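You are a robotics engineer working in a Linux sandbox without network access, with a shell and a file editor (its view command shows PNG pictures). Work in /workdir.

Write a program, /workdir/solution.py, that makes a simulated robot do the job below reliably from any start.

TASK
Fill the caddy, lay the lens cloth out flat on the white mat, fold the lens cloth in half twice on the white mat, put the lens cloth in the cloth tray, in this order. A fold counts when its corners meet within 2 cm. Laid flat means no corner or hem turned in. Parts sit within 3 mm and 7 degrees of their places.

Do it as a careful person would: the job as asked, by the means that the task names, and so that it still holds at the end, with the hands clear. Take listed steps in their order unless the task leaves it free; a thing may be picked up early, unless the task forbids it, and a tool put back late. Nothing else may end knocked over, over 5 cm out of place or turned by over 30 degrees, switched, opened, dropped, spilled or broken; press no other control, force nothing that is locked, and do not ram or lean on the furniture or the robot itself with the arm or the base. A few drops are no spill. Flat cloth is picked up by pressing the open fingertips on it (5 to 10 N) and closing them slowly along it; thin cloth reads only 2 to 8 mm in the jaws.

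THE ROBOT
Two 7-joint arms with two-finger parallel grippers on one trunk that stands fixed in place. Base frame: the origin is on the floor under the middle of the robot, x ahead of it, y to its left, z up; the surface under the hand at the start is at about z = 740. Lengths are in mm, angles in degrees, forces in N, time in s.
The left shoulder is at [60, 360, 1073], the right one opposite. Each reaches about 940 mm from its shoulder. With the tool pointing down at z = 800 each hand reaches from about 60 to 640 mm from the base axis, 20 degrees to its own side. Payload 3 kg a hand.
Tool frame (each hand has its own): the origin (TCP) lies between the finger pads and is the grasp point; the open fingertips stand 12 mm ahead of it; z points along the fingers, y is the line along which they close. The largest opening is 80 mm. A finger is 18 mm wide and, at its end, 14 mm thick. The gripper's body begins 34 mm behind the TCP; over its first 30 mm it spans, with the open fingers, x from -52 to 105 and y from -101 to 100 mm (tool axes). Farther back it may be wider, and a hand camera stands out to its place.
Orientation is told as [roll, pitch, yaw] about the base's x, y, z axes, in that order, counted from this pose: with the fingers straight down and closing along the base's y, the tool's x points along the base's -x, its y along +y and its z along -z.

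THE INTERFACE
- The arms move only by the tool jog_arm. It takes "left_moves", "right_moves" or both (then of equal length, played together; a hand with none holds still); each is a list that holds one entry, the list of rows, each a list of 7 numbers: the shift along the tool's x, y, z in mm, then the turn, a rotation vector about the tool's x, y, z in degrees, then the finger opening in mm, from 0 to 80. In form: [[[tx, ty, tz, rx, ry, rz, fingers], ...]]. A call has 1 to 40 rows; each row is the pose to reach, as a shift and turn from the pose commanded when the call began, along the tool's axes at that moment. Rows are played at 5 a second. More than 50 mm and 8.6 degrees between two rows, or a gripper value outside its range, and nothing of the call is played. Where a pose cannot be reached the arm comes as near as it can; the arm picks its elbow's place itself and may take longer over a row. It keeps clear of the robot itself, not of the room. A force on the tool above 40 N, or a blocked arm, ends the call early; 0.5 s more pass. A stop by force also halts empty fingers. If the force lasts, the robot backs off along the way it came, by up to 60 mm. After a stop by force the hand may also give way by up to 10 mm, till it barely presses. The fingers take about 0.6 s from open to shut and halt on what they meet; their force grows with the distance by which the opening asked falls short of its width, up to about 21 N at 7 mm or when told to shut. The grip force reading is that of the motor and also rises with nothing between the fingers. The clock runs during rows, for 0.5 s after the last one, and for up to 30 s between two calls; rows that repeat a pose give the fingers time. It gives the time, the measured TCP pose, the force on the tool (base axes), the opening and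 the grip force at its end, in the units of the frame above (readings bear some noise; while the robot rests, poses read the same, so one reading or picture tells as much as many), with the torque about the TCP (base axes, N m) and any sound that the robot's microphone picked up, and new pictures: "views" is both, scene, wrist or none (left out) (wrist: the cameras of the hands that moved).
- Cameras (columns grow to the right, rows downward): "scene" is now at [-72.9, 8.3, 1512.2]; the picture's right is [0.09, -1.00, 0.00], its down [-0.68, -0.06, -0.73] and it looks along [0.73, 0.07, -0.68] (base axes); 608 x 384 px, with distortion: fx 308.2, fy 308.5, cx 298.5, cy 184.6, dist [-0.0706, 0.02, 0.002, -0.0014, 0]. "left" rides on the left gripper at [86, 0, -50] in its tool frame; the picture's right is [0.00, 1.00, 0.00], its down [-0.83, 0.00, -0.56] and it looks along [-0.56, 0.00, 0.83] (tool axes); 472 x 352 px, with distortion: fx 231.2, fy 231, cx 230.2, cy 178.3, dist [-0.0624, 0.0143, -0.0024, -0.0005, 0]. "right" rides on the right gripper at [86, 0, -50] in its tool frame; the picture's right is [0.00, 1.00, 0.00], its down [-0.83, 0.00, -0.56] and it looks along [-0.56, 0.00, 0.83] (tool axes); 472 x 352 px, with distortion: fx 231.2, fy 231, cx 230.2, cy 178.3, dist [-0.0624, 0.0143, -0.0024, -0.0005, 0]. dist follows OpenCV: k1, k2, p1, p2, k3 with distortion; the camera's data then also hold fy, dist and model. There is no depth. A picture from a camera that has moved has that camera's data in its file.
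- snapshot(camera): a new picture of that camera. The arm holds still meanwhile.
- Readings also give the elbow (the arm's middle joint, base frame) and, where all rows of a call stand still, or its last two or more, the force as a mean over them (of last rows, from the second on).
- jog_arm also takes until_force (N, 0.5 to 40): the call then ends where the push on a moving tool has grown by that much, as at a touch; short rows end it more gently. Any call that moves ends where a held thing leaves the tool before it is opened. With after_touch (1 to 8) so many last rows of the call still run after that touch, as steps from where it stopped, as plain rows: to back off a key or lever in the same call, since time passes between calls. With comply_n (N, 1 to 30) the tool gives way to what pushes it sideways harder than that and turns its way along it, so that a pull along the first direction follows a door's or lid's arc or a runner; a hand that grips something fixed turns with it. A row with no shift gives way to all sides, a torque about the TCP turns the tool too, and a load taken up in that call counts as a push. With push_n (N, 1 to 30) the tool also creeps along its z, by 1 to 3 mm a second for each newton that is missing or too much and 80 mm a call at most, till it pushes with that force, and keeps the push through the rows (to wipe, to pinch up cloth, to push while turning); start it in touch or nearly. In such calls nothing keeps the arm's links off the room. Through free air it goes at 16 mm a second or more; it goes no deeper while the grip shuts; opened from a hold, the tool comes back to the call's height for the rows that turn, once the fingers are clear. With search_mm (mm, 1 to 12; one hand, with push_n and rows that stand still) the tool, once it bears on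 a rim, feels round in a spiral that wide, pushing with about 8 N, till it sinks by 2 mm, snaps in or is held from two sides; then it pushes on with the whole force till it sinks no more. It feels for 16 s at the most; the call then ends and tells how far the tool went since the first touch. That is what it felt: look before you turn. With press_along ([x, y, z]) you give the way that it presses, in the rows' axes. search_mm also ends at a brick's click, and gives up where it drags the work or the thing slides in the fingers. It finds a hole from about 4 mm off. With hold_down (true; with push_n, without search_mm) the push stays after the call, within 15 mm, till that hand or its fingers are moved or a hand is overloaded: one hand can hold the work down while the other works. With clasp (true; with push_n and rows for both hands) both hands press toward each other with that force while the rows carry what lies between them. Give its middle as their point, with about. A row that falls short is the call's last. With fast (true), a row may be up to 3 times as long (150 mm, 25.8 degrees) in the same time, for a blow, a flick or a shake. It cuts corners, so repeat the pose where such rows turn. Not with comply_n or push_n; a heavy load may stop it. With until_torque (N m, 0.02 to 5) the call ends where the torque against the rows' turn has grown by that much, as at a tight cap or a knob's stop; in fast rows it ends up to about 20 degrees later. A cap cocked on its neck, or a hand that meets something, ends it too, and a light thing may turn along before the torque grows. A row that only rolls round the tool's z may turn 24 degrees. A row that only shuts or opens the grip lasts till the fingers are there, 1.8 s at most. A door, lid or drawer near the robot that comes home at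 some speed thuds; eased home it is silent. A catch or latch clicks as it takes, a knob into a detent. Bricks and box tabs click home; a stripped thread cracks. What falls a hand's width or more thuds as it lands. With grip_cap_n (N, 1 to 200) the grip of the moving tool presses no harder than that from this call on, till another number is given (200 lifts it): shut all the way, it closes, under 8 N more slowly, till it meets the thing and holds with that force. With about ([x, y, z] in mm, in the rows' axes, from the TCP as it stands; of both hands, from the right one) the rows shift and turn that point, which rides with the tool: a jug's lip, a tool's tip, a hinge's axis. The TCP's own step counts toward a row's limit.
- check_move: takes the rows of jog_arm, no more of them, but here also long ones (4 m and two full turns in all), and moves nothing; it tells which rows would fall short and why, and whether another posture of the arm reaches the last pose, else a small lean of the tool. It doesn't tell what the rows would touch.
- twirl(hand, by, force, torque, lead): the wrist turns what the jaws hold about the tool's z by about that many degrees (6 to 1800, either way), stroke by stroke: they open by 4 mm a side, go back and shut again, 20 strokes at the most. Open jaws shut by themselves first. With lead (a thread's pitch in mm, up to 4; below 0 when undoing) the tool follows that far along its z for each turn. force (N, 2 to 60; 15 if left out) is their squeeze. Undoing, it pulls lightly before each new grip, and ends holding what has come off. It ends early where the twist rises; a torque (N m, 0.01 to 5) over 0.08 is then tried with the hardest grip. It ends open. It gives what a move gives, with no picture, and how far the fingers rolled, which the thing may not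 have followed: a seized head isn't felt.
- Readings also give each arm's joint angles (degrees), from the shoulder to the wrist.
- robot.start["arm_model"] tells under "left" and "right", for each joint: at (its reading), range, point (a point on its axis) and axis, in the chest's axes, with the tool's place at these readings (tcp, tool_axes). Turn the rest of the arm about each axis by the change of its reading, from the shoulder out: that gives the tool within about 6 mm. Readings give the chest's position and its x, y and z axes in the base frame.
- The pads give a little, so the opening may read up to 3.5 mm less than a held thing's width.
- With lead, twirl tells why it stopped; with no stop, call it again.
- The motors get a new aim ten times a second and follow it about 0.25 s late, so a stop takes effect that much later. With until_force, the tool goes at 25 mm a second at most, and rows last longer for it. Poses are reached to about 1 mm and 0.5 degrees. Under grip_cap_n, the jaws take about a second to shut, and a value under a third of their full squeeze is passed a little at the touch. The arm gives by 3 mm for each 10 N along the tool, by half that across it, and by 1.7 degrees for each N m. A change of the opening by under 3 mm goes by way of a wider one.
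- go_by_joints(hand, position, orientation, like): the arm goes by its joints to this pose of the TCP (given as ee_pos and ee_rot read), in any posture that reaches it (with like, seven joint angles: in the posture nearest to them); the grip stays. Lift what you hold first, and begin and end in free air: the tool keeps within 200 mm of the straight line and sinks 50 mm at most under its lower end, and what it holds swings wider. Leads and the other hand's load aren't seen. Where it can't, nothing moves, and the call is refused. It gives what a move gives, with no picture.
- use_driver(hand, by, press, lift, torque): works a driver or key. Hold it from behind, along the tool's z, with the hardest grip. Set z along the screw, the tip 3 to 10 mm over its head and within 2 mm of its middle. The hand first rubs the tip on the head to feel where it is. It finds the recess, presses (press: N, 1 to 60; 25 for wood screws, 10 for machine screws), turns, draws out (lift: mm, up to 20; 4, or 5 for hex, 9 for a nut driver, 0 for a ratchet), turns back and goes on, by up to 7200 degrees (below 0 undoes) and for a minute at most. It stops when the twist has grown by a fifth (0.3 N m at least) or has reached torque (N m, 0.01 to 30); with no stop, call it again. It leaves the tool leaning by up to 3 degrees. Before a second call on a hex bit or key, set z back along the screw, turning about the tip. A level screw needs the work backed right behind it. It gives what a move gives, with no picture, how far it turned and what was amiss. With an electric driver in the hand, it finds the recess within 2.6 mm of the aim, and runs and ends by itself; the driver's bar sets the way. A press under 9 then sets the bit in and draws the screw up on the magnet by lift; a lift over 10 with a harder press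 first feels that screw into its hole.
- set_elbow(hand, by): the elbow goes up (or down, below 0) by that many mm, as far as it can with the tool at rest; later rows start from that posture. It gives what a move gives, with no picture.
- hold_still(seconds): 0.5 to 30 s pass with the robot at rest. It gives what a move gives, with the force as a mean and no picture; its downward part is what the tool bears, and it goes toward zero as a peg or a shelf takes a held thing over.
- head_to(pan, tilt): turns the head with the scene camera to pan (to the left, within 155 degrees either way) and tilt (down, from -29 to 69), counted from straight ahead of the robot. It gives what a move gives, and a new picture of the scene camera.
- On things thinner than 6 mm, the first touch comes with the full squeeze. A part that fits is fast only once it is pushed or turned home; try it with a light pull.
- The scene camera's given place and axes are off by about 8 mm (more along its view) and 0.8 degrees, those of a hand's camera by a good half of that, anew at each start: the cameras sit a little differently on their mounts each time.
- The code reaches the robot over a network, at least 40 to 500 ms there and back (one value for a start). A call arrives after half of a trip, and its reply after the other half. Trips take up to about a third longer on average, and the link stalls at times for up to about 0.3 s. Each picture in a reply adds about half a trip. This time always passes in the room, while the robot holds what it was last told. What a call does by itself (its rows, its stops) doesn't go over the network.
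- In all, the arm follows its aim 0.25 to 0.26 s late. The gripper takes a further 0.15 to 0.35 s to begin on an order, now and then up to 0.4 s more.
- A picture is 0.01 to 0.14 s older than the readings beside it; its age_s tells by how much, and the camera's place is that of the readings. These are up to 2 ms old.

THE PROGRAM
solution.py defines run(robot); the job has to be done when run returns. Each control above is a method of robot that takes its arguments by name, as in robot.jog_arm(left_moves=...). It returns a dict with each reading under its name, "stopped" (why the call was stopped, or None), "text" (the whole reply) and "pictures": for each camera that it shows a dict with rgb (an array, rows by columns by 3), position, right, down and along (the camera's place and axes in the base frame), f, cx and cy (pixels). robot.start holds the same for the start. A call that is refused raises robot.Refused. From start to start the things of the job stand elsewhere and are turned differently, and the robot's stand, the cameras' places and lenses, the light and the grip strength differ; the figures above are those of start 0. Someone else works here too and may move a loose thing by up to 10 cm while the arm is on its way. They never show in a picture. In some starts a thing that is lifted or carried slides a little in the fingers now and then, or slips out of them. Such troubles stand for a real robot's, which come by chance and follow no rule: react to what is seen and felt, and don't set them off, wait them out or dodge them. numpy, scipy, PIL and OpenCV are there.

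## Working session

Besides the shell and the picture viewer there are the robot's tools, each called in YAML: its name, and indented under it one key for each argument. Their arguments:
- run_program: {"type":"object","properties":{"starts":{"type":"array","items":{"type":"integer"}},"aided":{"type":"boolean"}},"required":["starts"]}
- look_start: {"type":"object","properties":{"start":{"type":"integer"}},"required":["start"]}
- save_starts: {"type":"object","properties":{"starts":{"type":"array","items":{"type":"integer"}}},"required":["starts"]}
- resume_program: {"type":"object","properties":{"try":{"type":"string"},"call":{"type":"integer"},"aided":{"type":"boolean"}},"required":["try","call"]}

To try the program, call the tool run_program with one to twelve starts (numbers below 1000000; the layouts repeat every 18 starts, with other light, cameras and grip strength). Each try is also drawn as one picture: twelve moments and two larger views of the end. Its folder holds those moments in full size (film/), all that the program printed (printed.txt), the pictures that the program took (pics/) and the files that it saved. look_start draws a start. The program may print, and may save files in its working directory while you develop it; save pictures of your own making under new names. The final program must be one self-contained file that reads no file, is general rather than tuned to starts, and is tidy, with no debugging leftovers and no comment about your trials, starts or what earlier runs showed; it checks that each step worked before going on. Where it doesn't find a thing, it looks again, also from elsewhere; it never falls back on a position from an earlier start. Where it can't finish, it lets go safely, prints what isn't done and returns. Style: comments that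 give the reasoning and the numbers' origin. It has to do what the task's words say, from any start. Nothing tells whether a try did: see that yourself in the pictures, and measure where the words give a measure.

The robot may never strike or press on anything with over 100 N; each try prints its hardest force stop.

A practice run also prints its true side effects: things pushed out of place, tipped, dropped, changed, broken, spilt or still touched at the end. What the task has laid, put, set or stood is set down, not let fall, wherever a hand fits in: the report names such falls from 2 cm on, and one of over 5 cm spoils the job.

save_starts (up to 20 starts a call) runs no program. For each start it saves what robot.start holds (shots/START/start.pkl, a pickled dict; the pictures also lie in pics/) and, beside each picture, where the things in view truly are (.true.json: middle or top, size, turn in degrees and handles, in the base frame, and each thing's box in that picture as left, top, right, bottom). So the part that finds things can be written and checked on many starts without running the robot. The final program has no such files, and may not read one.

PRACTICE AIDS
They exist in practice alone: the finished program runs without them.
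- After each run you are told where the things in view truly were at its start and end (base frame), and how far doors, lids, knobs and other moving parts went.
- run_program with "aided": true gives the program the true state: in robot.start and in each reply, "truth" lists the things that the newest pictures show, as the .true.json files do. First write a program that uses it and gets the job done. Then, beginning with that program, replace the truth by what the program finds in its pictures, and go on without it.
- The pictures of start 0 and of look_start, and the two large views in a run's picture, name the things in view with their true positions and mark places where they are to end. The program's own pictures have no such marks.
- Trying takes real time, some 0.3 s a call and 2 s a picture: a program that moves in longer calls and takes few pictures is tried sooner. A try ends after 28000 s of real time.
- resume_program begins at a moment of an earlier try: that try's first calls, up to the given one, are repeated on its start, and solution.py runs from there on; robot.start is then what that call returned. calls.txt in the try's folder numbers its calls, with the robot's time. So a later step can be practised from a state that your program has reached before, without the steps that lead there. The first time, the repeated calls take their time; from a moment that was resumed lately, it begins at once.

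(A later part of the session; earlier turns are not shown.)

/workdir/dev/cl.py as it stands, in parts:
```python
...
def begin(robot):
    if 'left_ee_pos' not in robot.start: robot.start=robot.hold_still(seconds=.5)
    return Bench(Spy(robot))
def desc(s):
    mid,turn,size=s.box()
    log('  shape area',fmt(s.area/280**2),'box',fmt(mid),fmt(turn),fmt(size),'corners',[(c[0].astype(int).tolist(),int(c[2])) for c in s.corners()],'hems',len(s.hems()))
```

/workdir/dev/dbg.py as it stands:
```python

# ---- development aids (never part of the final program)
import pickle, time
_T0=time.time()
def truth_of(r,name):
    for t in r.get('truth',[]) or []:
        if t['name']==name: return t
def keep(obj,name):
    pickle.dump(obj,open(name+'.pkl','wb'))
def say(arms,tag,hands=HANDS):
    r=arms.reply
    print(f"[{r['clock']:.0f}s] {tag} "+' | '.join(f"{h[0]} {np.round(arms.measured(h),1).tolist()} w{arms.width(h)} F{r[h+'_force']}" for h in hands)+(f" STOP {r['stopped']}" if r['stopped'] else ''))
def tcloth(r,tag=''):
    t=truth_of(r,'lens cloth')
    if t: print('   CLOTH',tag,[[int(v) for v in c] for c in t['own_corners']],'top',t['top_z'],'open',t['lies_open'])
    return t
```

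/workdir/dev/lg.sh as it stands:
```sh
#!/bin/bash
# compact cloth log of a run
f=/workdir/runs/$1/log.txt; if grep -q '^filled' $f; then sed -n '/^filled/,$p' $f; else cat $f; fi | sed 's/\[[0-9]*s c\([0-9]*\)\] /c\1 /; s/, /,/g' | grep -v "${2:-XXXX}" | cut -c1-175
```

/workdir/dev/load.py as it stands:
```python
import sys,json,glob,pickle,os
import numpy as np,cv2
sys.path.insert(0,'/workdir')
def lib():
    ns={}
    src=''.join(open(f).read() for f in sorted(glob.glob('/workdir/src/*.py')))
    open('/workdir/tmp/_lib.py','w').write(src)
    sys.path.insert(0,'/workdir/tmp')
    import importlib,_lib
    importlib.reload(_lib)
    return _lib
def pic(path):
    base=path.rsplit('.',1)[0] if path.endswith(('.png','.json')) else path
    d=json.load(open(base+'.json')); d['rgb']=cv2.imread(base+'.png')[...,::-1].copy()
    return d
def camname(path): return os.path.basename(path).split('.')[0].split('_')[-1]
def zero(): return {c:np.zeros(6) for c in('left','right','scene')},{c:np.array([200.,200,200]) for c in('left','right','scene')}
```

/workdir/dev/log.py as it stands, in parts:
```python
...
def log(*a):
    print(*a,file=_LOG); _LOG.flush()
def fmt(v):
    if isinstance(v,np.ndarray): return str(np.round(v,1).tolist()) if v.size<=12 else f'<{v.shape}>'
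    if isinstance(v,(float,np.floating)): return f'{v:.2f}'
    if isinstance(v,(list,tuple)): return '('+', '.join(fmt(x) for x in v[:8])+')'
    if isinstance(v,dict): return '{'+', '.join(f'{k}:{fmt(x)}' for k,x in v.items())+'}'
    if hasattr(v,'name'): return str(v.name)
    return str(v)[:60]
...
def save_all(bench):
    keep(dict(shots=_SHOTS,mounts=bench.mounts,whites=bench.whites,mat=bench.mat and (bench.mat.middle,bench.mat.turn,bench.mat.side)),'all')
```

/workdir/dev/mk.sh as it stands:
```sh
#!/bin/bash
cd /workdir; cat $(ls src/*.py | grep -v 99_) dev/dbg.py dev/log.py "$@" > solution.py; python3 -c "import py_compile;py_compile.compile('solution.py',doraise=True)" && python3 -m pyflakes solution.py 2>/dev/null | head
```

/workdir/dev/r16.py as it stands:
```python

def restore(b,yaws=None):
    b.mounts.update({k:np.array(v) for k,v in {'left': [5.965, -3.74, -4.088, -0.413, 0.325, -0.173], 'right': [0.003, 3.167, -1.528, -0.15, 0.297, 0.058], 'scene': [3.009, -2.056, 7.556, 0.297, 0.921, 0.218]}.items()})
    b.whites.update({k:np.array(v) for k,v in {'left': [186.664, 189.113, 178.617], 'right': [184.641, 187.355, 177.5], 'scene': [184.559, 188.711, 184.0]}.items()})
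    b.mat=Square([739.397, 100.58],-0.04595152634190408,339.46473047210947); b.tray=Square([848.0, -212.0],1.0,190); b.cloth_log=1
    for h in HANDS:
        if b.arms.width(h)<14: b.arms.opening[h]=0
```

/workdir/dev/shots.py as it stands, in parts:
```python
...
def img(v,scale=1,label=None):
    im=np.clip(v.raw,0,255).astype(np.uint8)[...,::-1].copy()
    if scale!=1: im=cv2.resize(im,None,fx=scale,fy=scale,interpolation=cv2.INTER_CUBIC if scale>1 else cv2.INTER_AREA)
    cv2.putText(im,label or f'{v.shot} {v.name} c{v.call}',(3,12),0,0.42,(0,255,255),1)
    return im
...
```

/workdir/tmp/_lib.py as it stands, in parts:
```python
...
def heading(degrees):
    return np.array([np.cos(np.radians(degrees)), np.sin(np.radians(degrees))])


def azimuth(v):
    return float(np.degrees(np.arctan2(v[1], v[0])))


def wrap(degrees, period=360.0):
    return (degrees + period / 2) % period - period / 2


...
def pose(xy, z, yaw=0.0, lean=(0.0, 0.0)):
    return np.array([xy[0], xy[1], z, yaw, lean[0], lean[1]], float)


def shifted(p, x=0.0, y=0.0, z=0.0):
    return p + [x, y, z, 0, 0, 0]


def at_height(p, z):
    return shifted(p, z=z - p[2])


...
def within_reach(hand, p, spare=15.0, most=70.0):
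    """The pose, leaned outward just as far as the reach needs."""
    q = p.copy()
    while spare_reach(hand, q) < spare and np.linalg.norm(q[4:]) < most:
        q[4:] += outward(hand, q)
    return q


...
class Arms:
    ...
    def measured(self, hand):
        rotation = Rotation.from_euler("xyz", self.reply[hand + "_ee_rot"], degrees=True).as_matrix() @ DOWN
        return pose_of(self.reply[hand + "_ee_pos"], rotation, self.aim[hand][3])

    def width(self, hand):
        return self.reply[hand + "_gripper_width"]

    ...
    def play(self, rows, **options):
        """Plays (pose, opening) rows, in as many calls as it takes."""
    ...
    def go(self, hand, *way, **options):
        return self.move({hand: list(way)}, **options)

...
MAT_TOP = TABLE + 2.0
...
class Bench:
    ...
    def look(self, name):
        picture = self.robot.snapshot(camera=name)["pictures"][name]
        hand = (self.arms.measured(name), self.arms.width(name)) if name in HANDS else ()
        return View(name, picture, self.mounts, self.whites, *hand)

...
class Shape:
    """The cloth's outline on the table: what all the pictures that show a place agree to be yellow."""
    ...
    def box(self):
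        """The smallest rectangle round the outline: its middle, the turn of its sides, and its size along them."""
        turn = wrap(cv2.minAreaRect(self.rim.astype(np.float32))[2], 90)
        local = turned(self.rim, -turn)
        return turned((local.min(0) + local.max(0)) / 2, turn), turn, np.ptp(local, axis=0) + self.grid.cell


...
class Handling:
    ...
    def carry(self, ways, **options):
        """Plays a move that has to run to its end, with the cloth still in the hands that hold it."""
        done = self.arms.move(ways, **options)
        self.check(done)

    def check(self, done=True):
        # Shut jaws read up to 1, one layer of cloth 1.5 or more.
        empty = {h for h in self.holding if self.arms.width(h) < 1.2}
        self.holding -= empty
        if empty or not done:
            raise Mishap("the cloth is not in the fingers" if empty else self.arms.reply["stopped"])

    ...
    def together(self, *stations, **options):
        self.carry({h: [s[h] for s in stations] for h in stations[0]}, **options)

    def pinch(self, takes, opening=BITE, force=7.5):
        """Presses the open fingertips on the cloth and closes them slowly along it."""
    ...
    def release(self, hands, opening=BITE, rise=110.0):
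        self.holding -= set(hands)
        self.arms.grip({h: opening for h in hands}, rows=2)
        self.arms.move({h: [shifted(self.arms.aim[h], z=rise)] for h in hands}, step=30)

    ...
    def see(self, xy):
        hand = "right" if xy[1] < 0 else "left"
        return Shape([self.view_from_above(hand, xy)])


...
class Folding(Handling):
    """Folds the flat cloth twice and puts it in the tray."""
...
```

```bash
cd /workdir; dev/lg.sh 032_start16; python3 dev/shots.py tmp/a.png 4 0.9 032_start16:1-8
```

```text
c1 shot 0 left own [[747,-61,743],[749,-59,744],[746,215,743],[747,212,743]] top 752.0 open 0.51
  shape area 0.48 box [683.0,78.0] 0.00 [140.0,278.0] corners [([616,-56],100),([746,-58],103),([742,214],115),([618,214],104)] hems 2
shovel [686.8,-11.5,755.5,-0.2,0.1,3.2] 3.2
c5 shot 1 right own [[732,-40,743],[733,-43,759],[746,215,743],[747,212,743]] top 764.0 open 0.46
c7 shot 2 scene own [[738,-59,1021],[741,-65,1032],[753,-36,785],[745,-49,784]] top 1044.0 open 0.07
c8 shot 3 right own [[738,-59,1020],[741,-65,1032],[753,-20,785],[745,-30,784]] top 1044.0 open 0.08
c10 shot 4 right own [[738,136,837],[739,129,851],[755,-16,743],[743,-29,743]] top 858.0 open 0.37
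c12 shot 5 right own [[738,56,793],[742,51,806],[755,-16,743],[743,-29,743]] top 816.0 open 0.32
c14 shot 6 right own [[736,24,747],[741,21,759],[755,-16,743],[743,-29,743]] top 769.0 open 0.31
c17 shot 7 right own [[737,12,745],[749,18,752],[755,-16,743],[743,-29,743]] top 765.0 open 0.31
c19 shot 8 left own [[737,12,745],[749,18,752],[755,-16,743],[743,-29,743]] top 765.0 open 0.31
  shape area 0.28 box [688.0,53.0] 0.00 [142.0,164.0] corners [([626,-26],104),([736,-28],130),([752,134],108),([618,128],103)] hems 0
fold2 [428.2,19]
```

View /workdir/tmp/a.png

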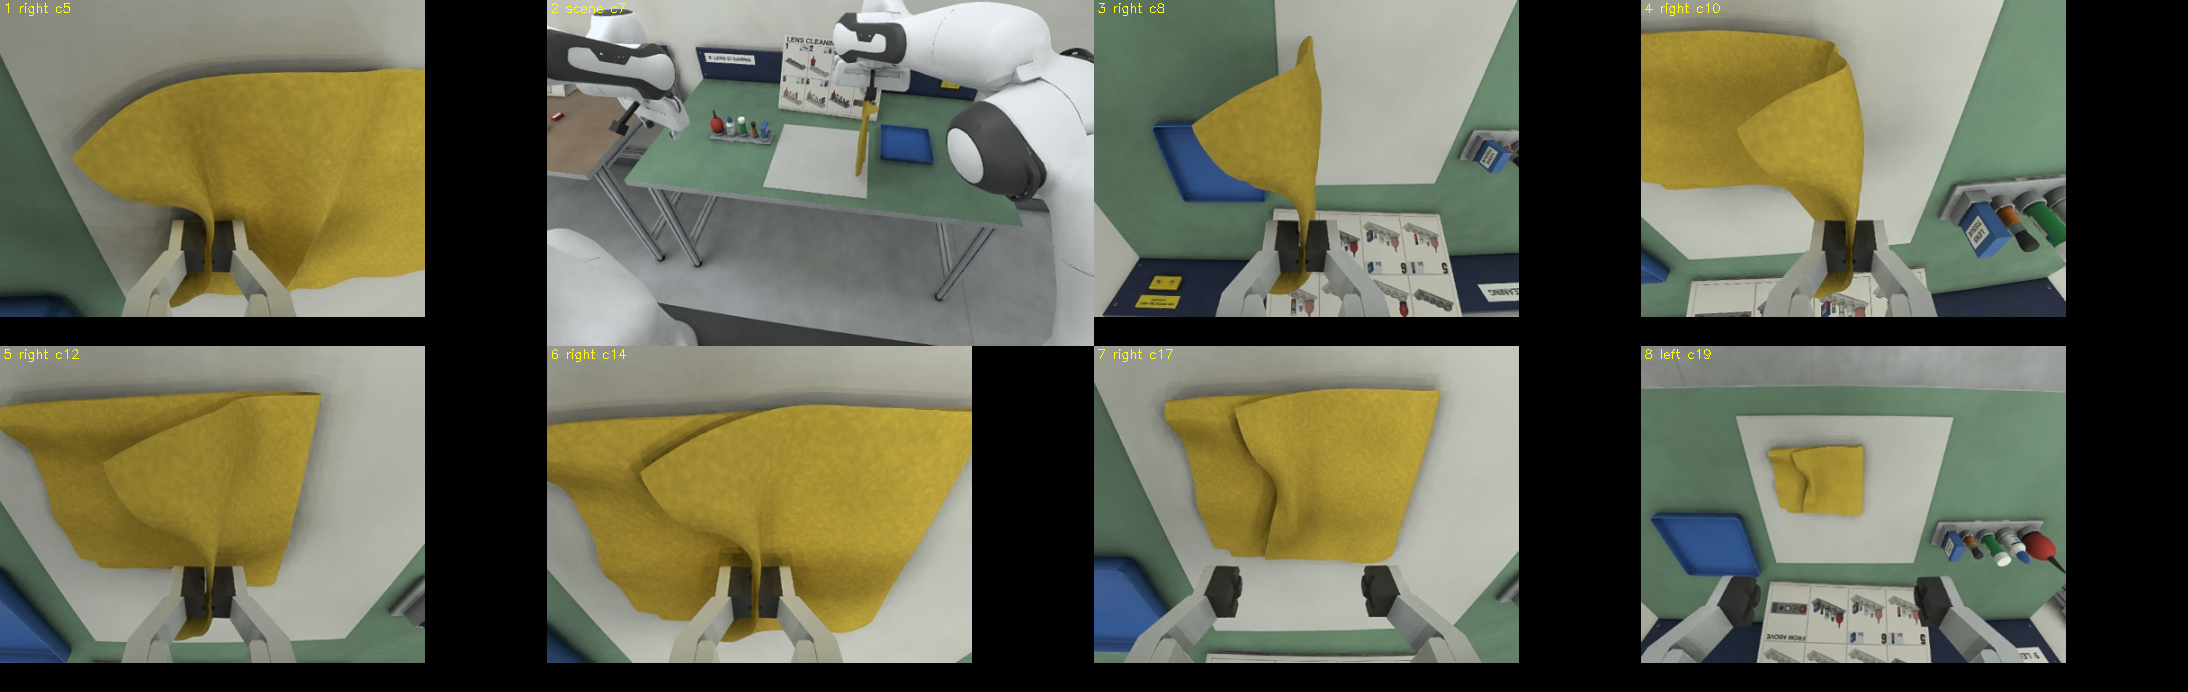

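```bash
cd /workdir; cat > dev/x8.py <<'E'
D=22
def run(robot):
    b=begin(robot); A=b.arms; restore(b)
    try:
        f=Folding(b)
        s=Shape([b.look('left')]); desc(s)
        middle, turn, size = s.box()
        hand='right'
        A.go('left',(pose((600,330),900,-90,(0,-40)),80))
        take=pose(middle-(size[0]/2-D)*heading(turn),f.TOUCH,turn)
        f.pinch({hand:take},opening=64,force=9); b.look('right')
        f.carry({hand:[shifted(A.aim[hand],z=70)]},step=20,rest=1); b.look('right'); b.look('left')
        f.carry({hand:[shifted(A.aim[hand],x=50,z=140)]},step=20,rest=3); b.look('right'); b.look('left')
        at=lambda y,z: pose((680,y),MAT_TOP+z)
        f.carry({hand:[at(150,215),at(150,185),at(100,140),at(20,45),at(-10,24)]},step=20,rest=1); b.look('right')
        f.release([hand],50,60); b.look('right')
        s=f.see(b.mat.middle-[50,0]); desc(s); log('fold2',_CLOCK)
    except (Trouble,Mishap) as e: print('TROUBLE',e); b.look('left'); b.look('right')
    finally: save_all(b); print(round(time.time()-_T0))
E
dev/mk.sh dev/cl.py dev/r16.py dev/x8.py
```

```text
(no output)
```

resume_program:
  try: "031_start16"
  call: 178
  aided: true

```text
start 16: the program ran to its end; ended at 434 s after 18 calls; force stops 0; side effects: none; picture: runs/033_start16/film.png
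truly, at the start (base frame, mm): air blower middle [692.0, 411.0, 794.0], turned -64.0 degrees; fluid bottle middle [668.0, 549.0, 782.0], turned -121.0 degrees; swab tube middle [655.0, 301.0, 780.0], turned 85.0 degrees; dust brush middle [741.0, 160.0, 775.0], turned 176.0 degrees; tissue pack middle [695.0, 341.0, 770.0], turned -177.0 degrees; lens cloth middle [609.0, -225.0, 757.0], its own corners [[692.0, -250.0, 741.0], [596.0, -316.0, 752.0], [563.0, -292.0, 741.0], [581.0, -95.0, 764.0]], 33% lying open; white mat top [740.0, 100.0, 742.0], turned -90.0 degrees; clean tray top [851.0, -208.0, 744.0], turned -90.0 degrees; caddy middle [810.0, 415.0, 752.0], turned -90.0 degrees
truly, at the end (base frame, mm): air blower middle [810.0, 508.0, 802.0], turned -64.0 degrees; fluid bottle middle [809.0, 453.0, 790.0], turned -121.0 degrees; swab tube middle [809.0, 406.0, 788.0], turned 85.0 degrees; dust brush middle [810.0, 363.0, 781.0], turned 175.0 degrees; tissue pack middle [809.0, 321.0, 778.0], turned 180.0 degrees; lens cloth middle [684.0, 60.0, 753.0], its own corners [[663.0, 162.0, 743.0], [754.0, 85.0, 743.0], [764.0, 103.0, 743.0], [660.0, 159.0, 744.0]], 25% lying open; white mat top [740.0, 100.0, 742.0], turned -90.0 degrees; clean tray top [851.0, -208.0, 744.0], turned -90.0 degrees
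106
```

```bash
cd /workdir; dev/lg.sh 033_start16; python3 dev/shots.py tmp/a.png 4 0.8 033_start16:1-8
```

```text
c1 shot 0 left own [[747,-61,743],[749,-59,744],[746,215,743],[747,212,743]] top 752.0 open 0.51
  shape area 0.48 box [683.0,78.0] 0.00 [140.0,278.0] corners [([616,-56],101),([746,-58],104),([742,214],115),([618,214],104)] hems 2
c4 pinch r [638.6,79.9,755.8,-0.4,0.2,0.3] w2.0 F8.7
c5 shot 1 right own [[741,-61,743],[742,-41,744],[739,203,744],[744,213,743]] top 783.0 open 0.45
c7 shot 2 right own [[732,-45,743],[737,-14,744],[732,178,744],[734,195,743]] top 823.0 open 0.4
c8 shot 3 left own [[732,-45,743],[737,-14,744],[732,178,744],[734,195,743]] top 823.0 open 0.4
   c9 off right [688.6,79.9,965.8,-0.4,0.2,0.3] [-1.4,1.7,-6.4,-0.0,-0.3,-0.2] [46.7,49.7,-19.4,61.9,15.7,70.8,29.0]
c10 shot 4 right own [[694,79,761],[759,60,812],[760,75,813],[687,89,769]] top 962.0 open 0.12
c11 shot 5 left own [[693,79,761],[759,61,812],[760,76,813],[686,88,769]] top 962.0 open 0.12
c13 shot 6 right own [[663,158,743],[754,85,743],[763,95,746],[659,152,744]] top 792.0 open 0.25
c16 shot 7 right own [[663,162,743],[754,85,743],[764,103,743],[660,159,744]] top 787.0 open 0.25
c18 shot 8 left own [[663,162,743],[754,85,743],[764,103,743],[660,159,744]] top 787.0 open 0.25
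  shape area 0.23 box [687.3,60.7] -30.78 [174.0,147.4] corners [([664,-10],126),([750,-2],125),([762,100],105),([666,158],112),([614,98],134)] hems 0
fold2 [433.8,18]
```

View /workdir/tmp/a.png

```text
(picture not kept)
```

```bash
cd /workdir; cat > dev/x9.py <<'E'
def unpinch(f,hand,opening,force=5):
    A=f.arms; f.holding.discard(hand); p=at_height(A.aim[hand],A.aim[hand][2])
    A.play({hand:[(p,w) for w in list(np.arange(6,opening,6))+[opening]*2]},push_n=force)
    A.go(hand,shifted(A.aim[hand],z=30))
def run(robot):
    b=begin(robot); A=b.arms; restore(b)
    try:
        f=Folding(b)
        s=Shape([b.look('left')]); desc(s)
        middle, turn, size = s.box()
        hand='right'
        A.go('left',(pose((480,480),1030,-20),80))
        for dx,dy,op,F,lean in ((0,0,64,18,0),(0,0,64,30,0),(70-4,0,64,9,0),(70+3,0,64,9,-12),(-70+3,0,64,9,0),(-70-2,0,64,9,12)):
            take=pose(middle+[dx,dy],f.TOUCH,turn,(lean,0))
            try: f.pinch({hand:take},opening=op,force=F)
            except Mishap as e: log(e)
            b.look('right'); unpinch(f,hand,op)
        s=f.see(b.mat.middle-[50,0]); desc(s)
    except (Trouble,Mishap) as e: print('TROUBLE',e); b.look('left'); b.look('right')
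    finally: save_all(b); print(round(time.time()-_T0))
E
dev/mk.sh dev/cl.py dev/r16.py dev/x9.py
```

```text
(no output)
```

resume_program:
  try: "031_start16"
  call: 178
  aided: true

```text
start 16: the program ran to its end; ended at 488 s after 34 calls; force stops 2, the hardest at 40 N; side effects: none; picture: runs/034_start16/film.png
truly, at the start (base frame, mm): air blower middle [692.0, 411.0, 794.0], turned -64.0 degrees; fluid bottle middle [668.0, 549.0, 782.0], turned -121.0 degrees; swab tube middle [655.0, 301.0, 780.0], turned 85.0 degrees; dust brush middle [741.0, 160.0, 775.0], turned 176.0 degrees; tissue pack middle [695.0, 341.0, 770.0], turned -177.0 degrees; lens cloth middle [609.0, -225.0, 757.0], its own corners [[692.0, -250.0, 741.0], [596.0, -316.0, 752.0], [563.0, -292.0, 741.0], [581.0, -95.0, 764.0]], 33% lying open; white mat top [740.0, 100.0, 742.0], turned -90.0 degrees; clean tray top [851.0, -208.0, 744.0], turned -90.0 degrees; caddy middle [810.0, 415.0, 752.0], turned -90.0 degrees
truly, at the end (base frame, mm): air blower middle [810.0, 508.0, 802.0], turned -64.0 degrees; fluid bottle middle [809.0, 453.0, 790.0], turned -121.0 degrees; swab tube middle [809.0, 406.0, 788.0], turned 85.0 degrees; dust brush middle [810.0, 363.0, 781.0], turned 175.0 degrees; tissue pack middle [809.0, 321.0, 778.0], turned 180.0 degrees; lens cloth middle [683.0, 74.0, 746.0], its own corners [[729.0, -58.0, 743.0], [735.0, -44.0, 744.0], [753.0, 180.0, 743.0], [731.0, 211.0, 743.0]], 45% lying open; white mat top [740.0, 100.0, 742.0], turned -90.0 degrees; clean tray top [851.0, -208.0, 744.0], turned -90.0 degrees
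262
```

```bash
cd /workdir; r=$(ls runs | tail -1); echo $r; dev/lg.sh $r; python3 dev/shots.py tmp/a.png 4 0.7 $r:1-7
```

```text
034_start16
c1 shot 0 left own [[747,-61,743],[749,-59,744],[746,215,743],[747,212,743]] top 752.0 open 0.51
  shape area 0.48 box [683.0,78.0] 0.00 [140.0,278.0] corners [([616,-56],101),([746,-58],104),([742,214],115),([618,214],104)] hems 2
c4 pinch r [687.1,79.1,755.8,0.0,0.4,0.3] w6.6 F19.0
c5 shot 1 right own [[747,-61,743],[748,-36,744],[756,185,743],[747,212,743]] top 779.0 open 0.46
c9 pinch r [687.4,77.4,755.8,-0.1,0.8,0.1] w3.4 F30.2
c10 shot 2 right own [[747,-61,743],[745,-34,747],[768,172,743],[746,212,743]] top 780.0 open 0.43
   c13 off right [749.0,78.0,764.0,0.0,0.0,0.0] [-11.3,-0.6,81.1,-0.1,-0.0,-0.1] [36.8,78.1,-15.1,25.6,15.0,77.2,30.3]
c14 pinch r [736.6,75.9,816.3,-0.1,-0.1,-0.2] w56.3 F0.1
c15 shot 3 right own [[747,-61,743],[753,-46,744],[770,175,743],[746,212,743]] top 765.0 open 0.49
   c18 off right [756.0,78.0,764.0,0.0,-12.0,0.0] [-20.1,-1.1,69.1,-0.1,11.5,-0.2] [36.2,78.2,-12.3,26.9,12.5,76.0,30.6]
c19 pinch r [734.8,75.3,810.4,-0.1,-0.6,-0.2] w64.2 F0.4
c20 shot 4 right own [[747,-61,743],[753,-46,744],[770,175,743],[746,212,743]] top 765.0 open 0.49
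c24 pinch r [616.2,78.3,756.0,-0.2,0.5,0.2] w8.9 F9.0
c25 shot 5 right own [[731,-59,743],[737,-43,744],[753,180,743],[733,211,743]] top 780.0 open 0.45
c29 !! jog_arm stopped: stopped in row 11 (right hand): the force on the tool passed its limit at 40 N (the readings are from after the stop); the commanded pose is now the me
c29 pinch r [612.8,76.1,755.8,-0.3,11.5,-0.1] w43.4 F1.3
stopped in row 11 (right hand): the force on the tool passed its limit at 40 N (the readings are from after the stop); the commanded pose is now the measured one
c30 shot 6 right own [[731,-59,743],[737,-44,744],[754,179,743],[733,211,743]] top 771.0 open 0.45
c31 !! jog_arm stopped: stopped in row 4 (right hand): the force on the tool passed its limit at 40 N (the readings are from after the stop); the commanded pose is now the mea
c34 shot 7 left own [[729,-58,743],[735,-44,744],[753,180,743],[731,211,743]] top 774.0 open 0.45
  shape area 0.41 box [685.2,79.6] -4.26 [150.9,264.5] corners [([604,-26],112),([726,-54],106),([752,174],142),([728,208],111),([618,180],107)] hems 0
```

View /workdir/tmp/a.png

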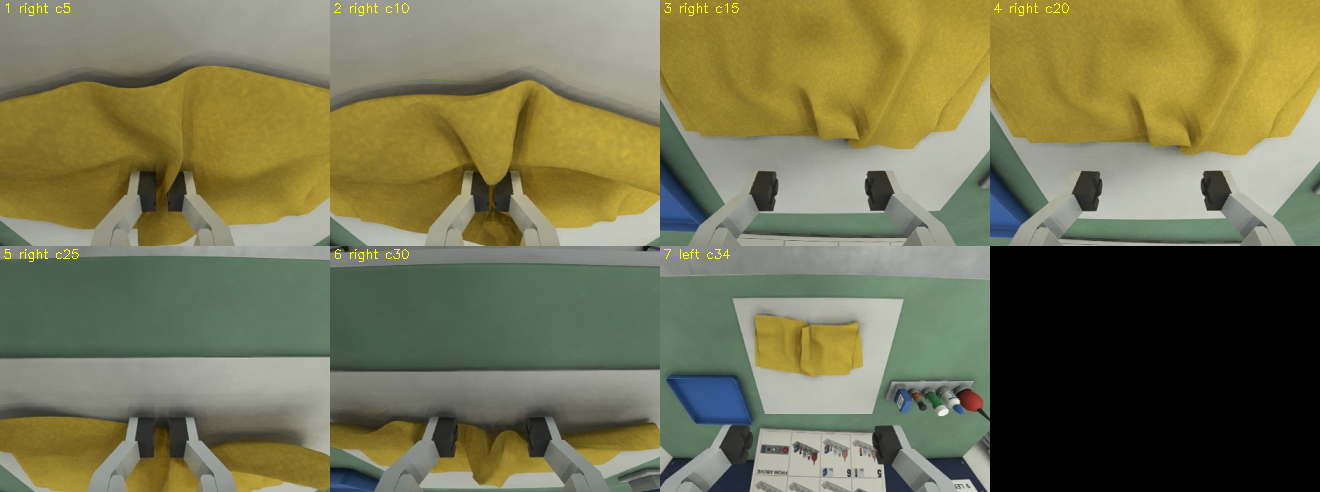

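```bash
cd /workdir; cat > dev/xs.py <<'E'
def shovel(f,hand,edge,inward,opening=56.,force=5.5,lean=3.5,out=7,yaw=None,still=1.0):
    A=f.arms
    take=within_reach(hand,pose(edge+(opening/2-out)*inward,f.TOUCH,wrap(azimuth(inward)+90,180) if yaw is None else yaw,lean*inward),8)
    f.together({hand:(at_height(take,830),opening)},{hand:shifted(take,z=8)},step=40)
    ws=[opening]*6+list(np.arange(opening-4,0,-4))+[0,0,0]
    p=A.aim[hand]; lag=[opening]+ws[:-1]
    done=A.play({hand:[(shifted(p,*(inward*(opening-l)/2*still)),w) for w,l in zip(ws,lag)]},push_n=force)
    f.holding.add(hand); log('shovel',fmt(A.measured(hand)),A.width(hand)); f.check(done)
    return A.measured(hand)
E
cat > dev/x10.py <<'E'
def run(robot):
    b=begin(robot); A=b.arms; restore(b)
    try:
        f=Folding(b)
        s=Shape([b.look('left')]); desc(s)
        middle, turn, size = s.box()
        u=heading(turn+90); hand='left'
        p=shovel(f,hand,middle-size[1]/2*u,u)
        d=(p[:2]-middle)@u
        at=lambda a,z: within_reach(hand,pose(middle+a*u,MAT_TOP+z))
        f.carry({hand:[at(d+10,45),at(d+45,85),at(0,100),at(-d-40,65),at(-d-3,30)]},step=15,rest=1); b.look(hand)
        f.release([hand],50,90); b.look(hand)
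        s=f.see(middle); desc(s); log('rough',_CLOCK)
        A.go('left',(pose((480,480),1030,-20),80)); hand='right'
        middle, turn, size = s.box(); u=heading(turn+90)
        p=shovel(f,hand,middle-size[1]/2*u,u); b.look(hand)
        end=np.array([660.,30])
        at=lambda a,z: within_reach(hand,pose(end+a*u,MAT_TOP+z))
        f.carry({hand:[shifted(A.aim[hand],*(30*u),z=70),at(135,150)]},step=20,rest=3); b.look(hand)
        f.carry({hand:[at(135,105),at(90,75),at(25,35),at(0,26)]},step=15,rest=1); b.look(hand)
        f.release([hand],50,90); b.look(hand)
        s=f.see(end); desc(s); log('fold2',_CLOCK)
    except (Trouble,Mishap) as e: print('TROUBLE',e); b.look('left'); b.look('right')
    finally: save_all(b); print(round(time.time()-_T0))
E
dev/mk.sh dev/cl.py dev/r16.py dev/xs.py dev/x10.py
cat > dev/last.sh <<'E'
#!/bin/bash
# log and contact sheet of the newest run: last.sh cols scale ids
cd /workdir; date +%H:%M; r=$(ls runs | tail -1); echo $r; dev/lg.sh $r; python3 dev/shots.py tmp/a.png $1 $2 $r:$3
E
chmod +x dev/last.sh
```

```text
(no output)
```

resume_program:
  try: "031_start16"
  call: 178
  aided: true

```text
start 16: the program ran to its end; ended at 442 s after 23 calls; force stops 0; side effects: none; picture: runs/035_start16/film.png
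truly, at the start (base frame, mm): air blower middle [692.0, 411.0, 794.0], turned -64.0 degrees; fluid bottle middle [668.0, 549.0, 782.0], turned -121.0 degrees; swab tube middle [655.0, 301.0, 780.0], turned 85.0 degrees; dust brush middle [741.0, 160.0, 775.0], turned 176.0 degrees; tissue pack middle [695.0, 341.0, 770.0], turned -177.0 degrees; lens cloth middle [609.0, -225.0, 757.0], its own corners [[692.0, -250.0, 741.0], [596.0, -316.0, 752.0], [563.0, -292.0, 741.0], [581.0, -95.0, 764.0]], 33% lying open; white mat top [740.0, 100.0, 742.0], turned -90.0 degrees; clean tray top [851.0, -208.0, 744.0], turned -90.0 degrees; caddy middle [810.0, 415.0, 752.0], turned -90.0 degrees
truly, at the end (base frame, mm): air blower middle [810.0, 508.0, 802.0], turned -64.0 degrees; fluid bottle middle [809.0, 453.0, 790.0], turned -121.0 degrees; swab tube middle [809.0, 406.0, 788.0], turned 85.0 degrees; dust brush middle [810.0, 363.0, 781.0], turned 175.0 degrees; tissue pack middle [809.0, 321.0, 778.0], turned 180.0 degrees; lens cloth middle [649.0, 72.0, 747.0], its own corners [[727.0, 107.0, 744.0], [720.0, 127.0, 743.0], [705.0, 137.0, 743.0], [700.0, 140.0, 743.0]], 28% lying open; white mat top [740.0, 100.0, 742.0], turned -90.0 degrees; clean tray top [851.0, -208.0, 744.0], turned -90.0 degrees
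110
```

```bash
/workdir/dev/last.sh 4 0.8 1-8
```

```text
16:32
035_start16
c1 shot 0 left own [[747,-61,743],[749,-59,744],[746,215,743],[747,212,743]] top 752.0 open 0.51
  shape area 0.48 box [683.0,78.0] 0.00 [140.0,278.0] corners [([616,-56],101),([746,-58],104),([742,214],115),([618,214],104)] hems 2
shovel [684.1,-16.6,756.0,0.0,0.5,3.6] 1.8
c5 shot 1 left own [[720,134,783],[740,146,771],[746,216,743],[747,212,743]] top 783.0 open 0.27
c8 shot 2 left own [[726,117,756],[750,207,745],[746,215,744],[747,212,743]] top 771.0 open 0.27
c10 shot 3 left own [[726,117,756],[750,207,745],[746,215,744],[747,212,743]] top 771.0 open 0.27
  shape area 0.25 box [687.7,147.8] 1.91 [151.8,139.9] corners [([618,80],102),([764,88],101),([748,208],113),([616,214],105)] hems 0
rough [414.7,10]
shovel [692.0,126.6,756.3,1.4,-0.1,3.4] 3.2
c14 shot 4 right own [[748,142,754],[758,216,744],[756,220,744],[753,216,743]] top 772.0 open 0.22
c16 shot 5 right own [[719,183,804],[706,160,776],[698,152,761],[696,148,759]] top 905.0 open 0.09
c18 shot 6 right own [[725,107,745],[720,127,743],[705,137,743],[700,140,743]] top 784.0 open 0.25
c21 shot 7 right own [[727,107,744],[720,127,743],[705,137,743],[700,140,743]] top 771.0 open 0.28
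c23 shot 8 left own [[727,107,744],[720,127,743],[705,137,743],[700,140,743]] top 771.0 open 0.28
  shape area 0.25 box [647.5,72.2] -2.94 [153.1,148.6] corners [([592,6],117),([708,-4],101),([718,122],140),([578,142],104)] hems 0
fold2 [441.7,23]
```

View /workdir/tmp/a.png

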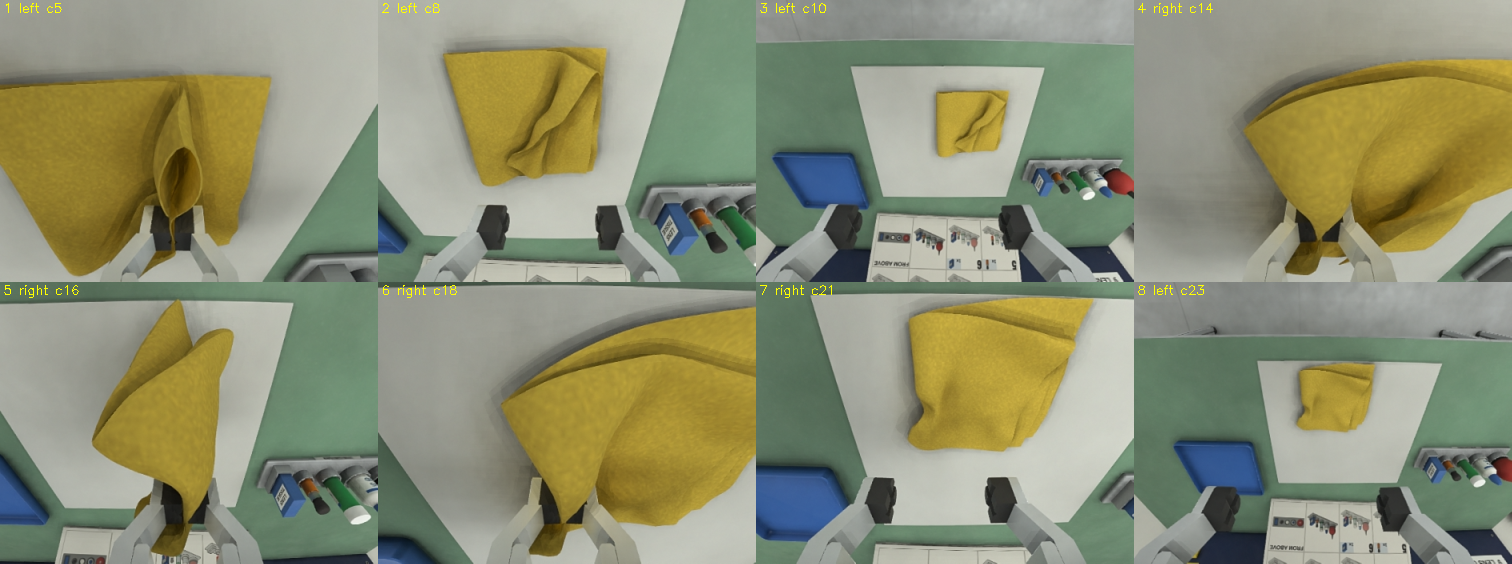

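```bash
cd /workdir; cat > dev/xs.py <<'E'
def shovel(f,hand,edge,inward,opening=56.,force=5.5,lean=(3.5,3.5),out=7,yaw=None,still=1.0):
    A=f.arms
    take=within_reach(hand,pose(edge+(opening/2-out)*inward,f.TOUCH,wrap(azimuth(inward)+90,180) if yaw is None else yaw,lean[0]*inward),8)
    f.together({hand:(at_height(take,810),opening)},{hand:shifted(take,z=7)},step=40)
    ws=[opening]*6+list(np.arange(opening-4,0,-4))+[0,0,0]
    p=A.aim[hand]; lag=[opening]+ws[:-1]
    done=A.play({hand:[(p+[*(inward*(opening-l)/2*still),0,0,*(inward*(lean[1]-lean[0])*(1-l/opening))],w) for w,l in zip(ws,lag)]},push_n=force)
    f.holding.add(hand); log('shovel',fmt(A.measured(hand)),A.width(hand)); f.check(done)
    return A.measured(hand)
E
cat > dev/x11.py <<'E'
SETS=[dict(opening=64,lean=(2,4),still=1.0),dict(opening=64,lean=(2,4),still=0.5),dict(opening=76,lean=(1.6,4),still=1.0),dict(opening=56,lean=(2,2),still=1.0,force=9)]
def run(robot):
    b=begin(robot); A=b.arms; restore(b)
    try:
        f=Folding(b); hand='left'
        s=Shape([b.look('left')]); sg=1
        for k in SETS:
            log(k); middle, turn, size = s.box(); u=sg*heading(turn+90)
            p=shovel(f,hand,middle+size[1]/2*u,-u,**k); b.look(hand)
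            u=np.array([0,sg]); end=np.array([660.,78])+90*u
            at=lambda a,z: within_reach(hand,pose(end+a*u,MAT_TOP+z))
            f.carry({hand:[shifted(A.aim[hand],*(-30*u),100),at(-150,290)]},step=25,rest=3)
            f.carry({hand:[at(-280,280),at(-280,250),at(-220,220),at(-60,100),at(0,26)]},step=25,rest=1); b.look(hand)
            f.release([hand],50,90)
            s=f.see(np.array([660.,78])); sg=-sg
    except (Trouble,Mishap) as e: print('TROUBLE',e); b.look('left'); b.look('right')
    finally: save_all(b); print(round(time.time()-_T0))
E
dev/mk.sh dev/cl.py dev/r16.py dev/xs.py dev/x11.py
```

```text
(no output)
```

resume_program:
  try: "031_start16"
  call: 178
  aided: true

```text
start 16: the program ran to its end; ended at 428 s after 15 calls; force stops 1, the hardest at 45 N; side effects: clean cloth is still touched; picture: runs/036_start16/film.png
truly, at the start (base frame, mm): air blower middle [692.0, 411.0, 794.0], turned -64.0 degrees; fluid bottle middle [668.0, 549.0, 782.0], turned -121.0 degrees; swab tube middle [655.0, 301.0, 780.0], turned 85.0 degrees; dust brush middle [741.0, 160.0, 775.0], turned 176.0 degrees; tissue pack middle [695.0, 341.0, 770.0], turned -177.0 degrees; lens cloth middle [609.0, -225.0, 757.0], its own corners [[692.0, -250.0, 741.0], [596.0, -316.0, 752.0], [563.0, -292.0, 741.0], [581.0, -95.0, 764.0]], 33% lying open; white mat top [740.0, 100.0, 742.0], turned -90.0 degrees; clean tray top [851.0, -208.0, 744.0], turned -90.0 degrees; caddy middle [810.0, 415.0, 752.0], turned -90.0 degrees
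truly, at the end (base frame, mm): lens cloth middle [659.0, 55.0, 745.0], its own corners [[711.0, -72.0, 743.0], [715.0, -89.0, 752.0], [722.0, 182.0, 744.0], [711.0, 198.0, 743.0]], 47% lying open; white mat top [740.0, 100.0, 742.0], turned -90.0 degrees; clean tray top [851.0, -208.0, 744.0], turned -90.0 degrees; cloth tray middle [851.0, -208.0, 750.0], turned -90.0 degrees
TROUBLE stopped in row 18 (left hand): the force on the tool passed its limit at 45 N (the readings are from after the stop); the commanded pose is now the measured one
77
```

```bash
/workdir/dev/last.sh 4 0.7 1,4,7,10,3,6,9,12
```

```text
16:36
036_start16
c1 shot 0 left own [[747,-61,743],[749,-59,744],[746,215,743],[747,212,743]] top 752.0 open 0.51
{'opening': 64,'lean': (2,4),'still': 1.0}
shovel [684.3,158.0,755.5,0.1,0.4,-4.2] 2.6
c4 shot 1 left own [[747,-61,743],[749,-59,744],[732,187,753],[723,194,749]] top 771.0 open 0.44
c7 shot 2 left own [[714,-75,743],[724,-58,744],[714,187,764],[707,196,758]] top 782.0 open 0.47
c11 shot 3 left own [[714,-75,743],[724,-58,744],[707,212,743],[712,201,743]] top 769.0 open 0.5
{'opening': 64,'lean': (2,4),'still': 0.5}
c13 !! jog_arm stopped: stopped in row 18 (left hand): the force on the tool passed its limit at 45 N (the readings are from after the stop); the commanded pose is now the mea
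shovel [657.3,-54.2,755.9,0.1,0.8,3.8] 14.8
c14 shot 4 left own [[711,-72,743],[715,-89,752],[722,182,744],[711,198,743]] top 767.0 open 0.47
c15 shot 5 right own [[711,-72,743],[714,-89,752],[722,182,744],[711,198,743]] top 767.0 open 0.47Traceback (most recent call last):
  File "/workdir/dev/shots.py", line 31, in <module>
    ims+=[img(vs[i],scale) for i in r]
              ~~^^^
IndexError: list index out of range
```

View /workdir/tmp/a.png

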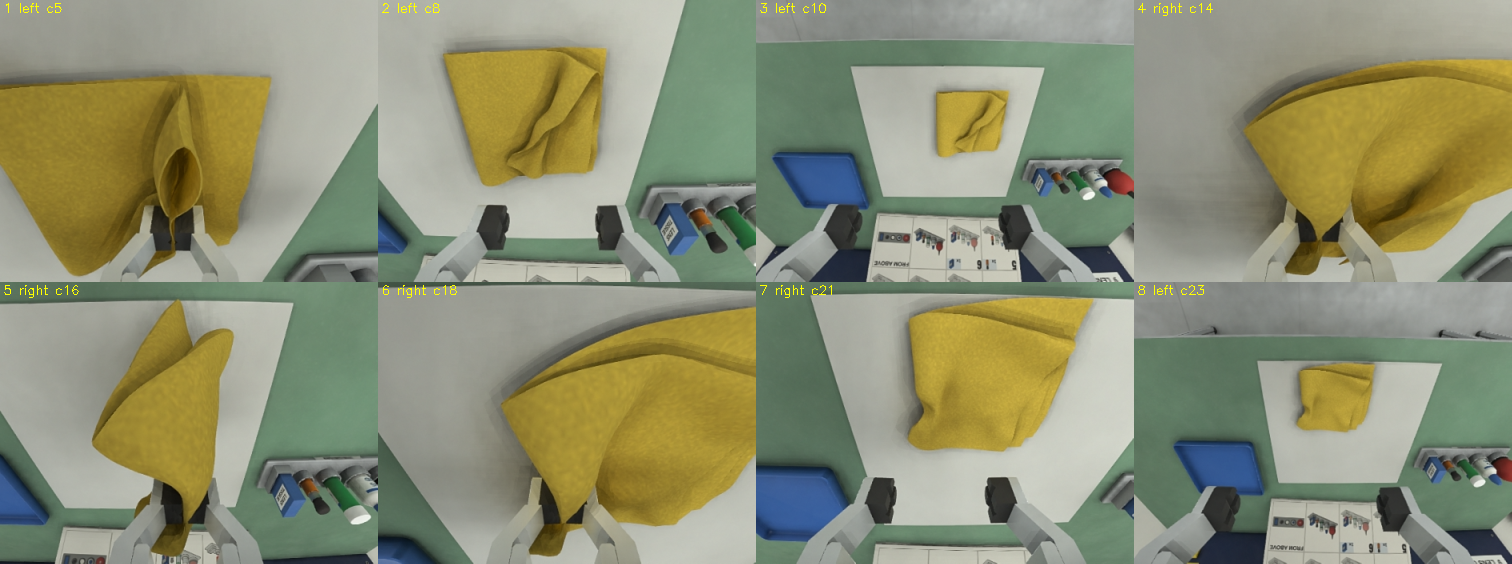

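```bash
cd /workdir; python3 - <<'E'
s=open('dev/shots.py').read()
s=s.replace("ims+=[img(vs[i],scale) for i in r]","ims+=[img(vs[i],scale) for i in r if i<len(vs)]")
open('dev/shots.py','w').write(s)
s=open('dev/x11.py').read()
s=s.replace(s.split('\n')[0],"SETS=[dict(opening=64,lean=(.8,.8),force=12),dict(opening=64,lean=(0,0),force=12),dict(opening=52,lean=(.8,.8),force=12),dict(opening=78,lean=(.8,.8),force=12)]")
s=s.replace("end=np.array([660.,78])+90*u","end=np.array([660.,100])+104*u").replace("s=f.see(np.array([660.,78]))","s=f.see(np.array([660.,100]))")
s=s.replace("f.carry({hand:[shifted(A.aim[hand],*(-30*u),100),at(-150,290)]},step=25,rest=3)","f.carry({hand:[shifted(A.aim[hand],*(-30*u),100),at(-150,290)]},step=25,rest=3); b.look(hand)")
open('dev/x11.py','w').write(s)
E
dev/mk.sh dev/cl.py dev/r16.py dev/xs.py dev/x11.py
```

```text
(no output)
```

resume_program:
  try: "031_start16"
  call: 178
  aided: true

```text
start 16: the program ran to its end; ended at 494 s after 45 calls; force stops 0; side effects: none; picture: runs/037_start16/film.png
truly, at the start (base frame, mm): air blower middle [692.0, 411.0, 794.0], turned -64.0 degrees; fluid bottle middle [668.0, 549.0, 782.0], turned -121.0 degrees; swab tube middle [655.0, 301.0, 780.0], turned 85.0 degrees; dust brush middle [741.0, 160.0, 775.0], turned 176.0 degrees; tissue pack middle [695.0, 341.0, 770.0], turned -177.0 degrees; lens cloth middle [609.0, -225.0, 757.0], its own corners [[692.0, -250.0, 741.0], [596.0, -316.0, 752.0], [563.0, -292.0, 741.0], [581.0, -95.0, 764.0]], 33% lying open; white mat top [740.0, 100.0, 742.0], turned -90.0 degrees; clean tray top [851.0, -208.0, 744.0], turned -90.0 degrees; caddy middle [810.0, 415.0, 752.0], turned -90.0 degrees
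truly, at the end (base frame, mm): air blower middle [810.0, 508.0, 802.0], turned -64.0 degrees; fluid bottle middle [809.0, 453.0, 790.0], turned -121.0 degrees; swab tube middle [809.0, 406.0, 788.0], turned 85.0 degrees; dust brush middle [810.0, 363.0, 781.0], turned 175.0 degrees; tissue pack middle [809.0, 321.0, 778.0], turned 180.0 degrees; lens cloth middle [644.0, 99.0, 749.0], its own corners [[666.0, 18.0, 743.0], [638.0, -1.0, 752.0], [605.0, 247.0, 748.0], [615.0, 161.0, 743.0]], 38% lying open; white mat top [740.0, 100.0, 742.0], turned -90.0 degrees; clean tray top [851.0, -208.0, 744.0], turned -90.0 degrees
225
```

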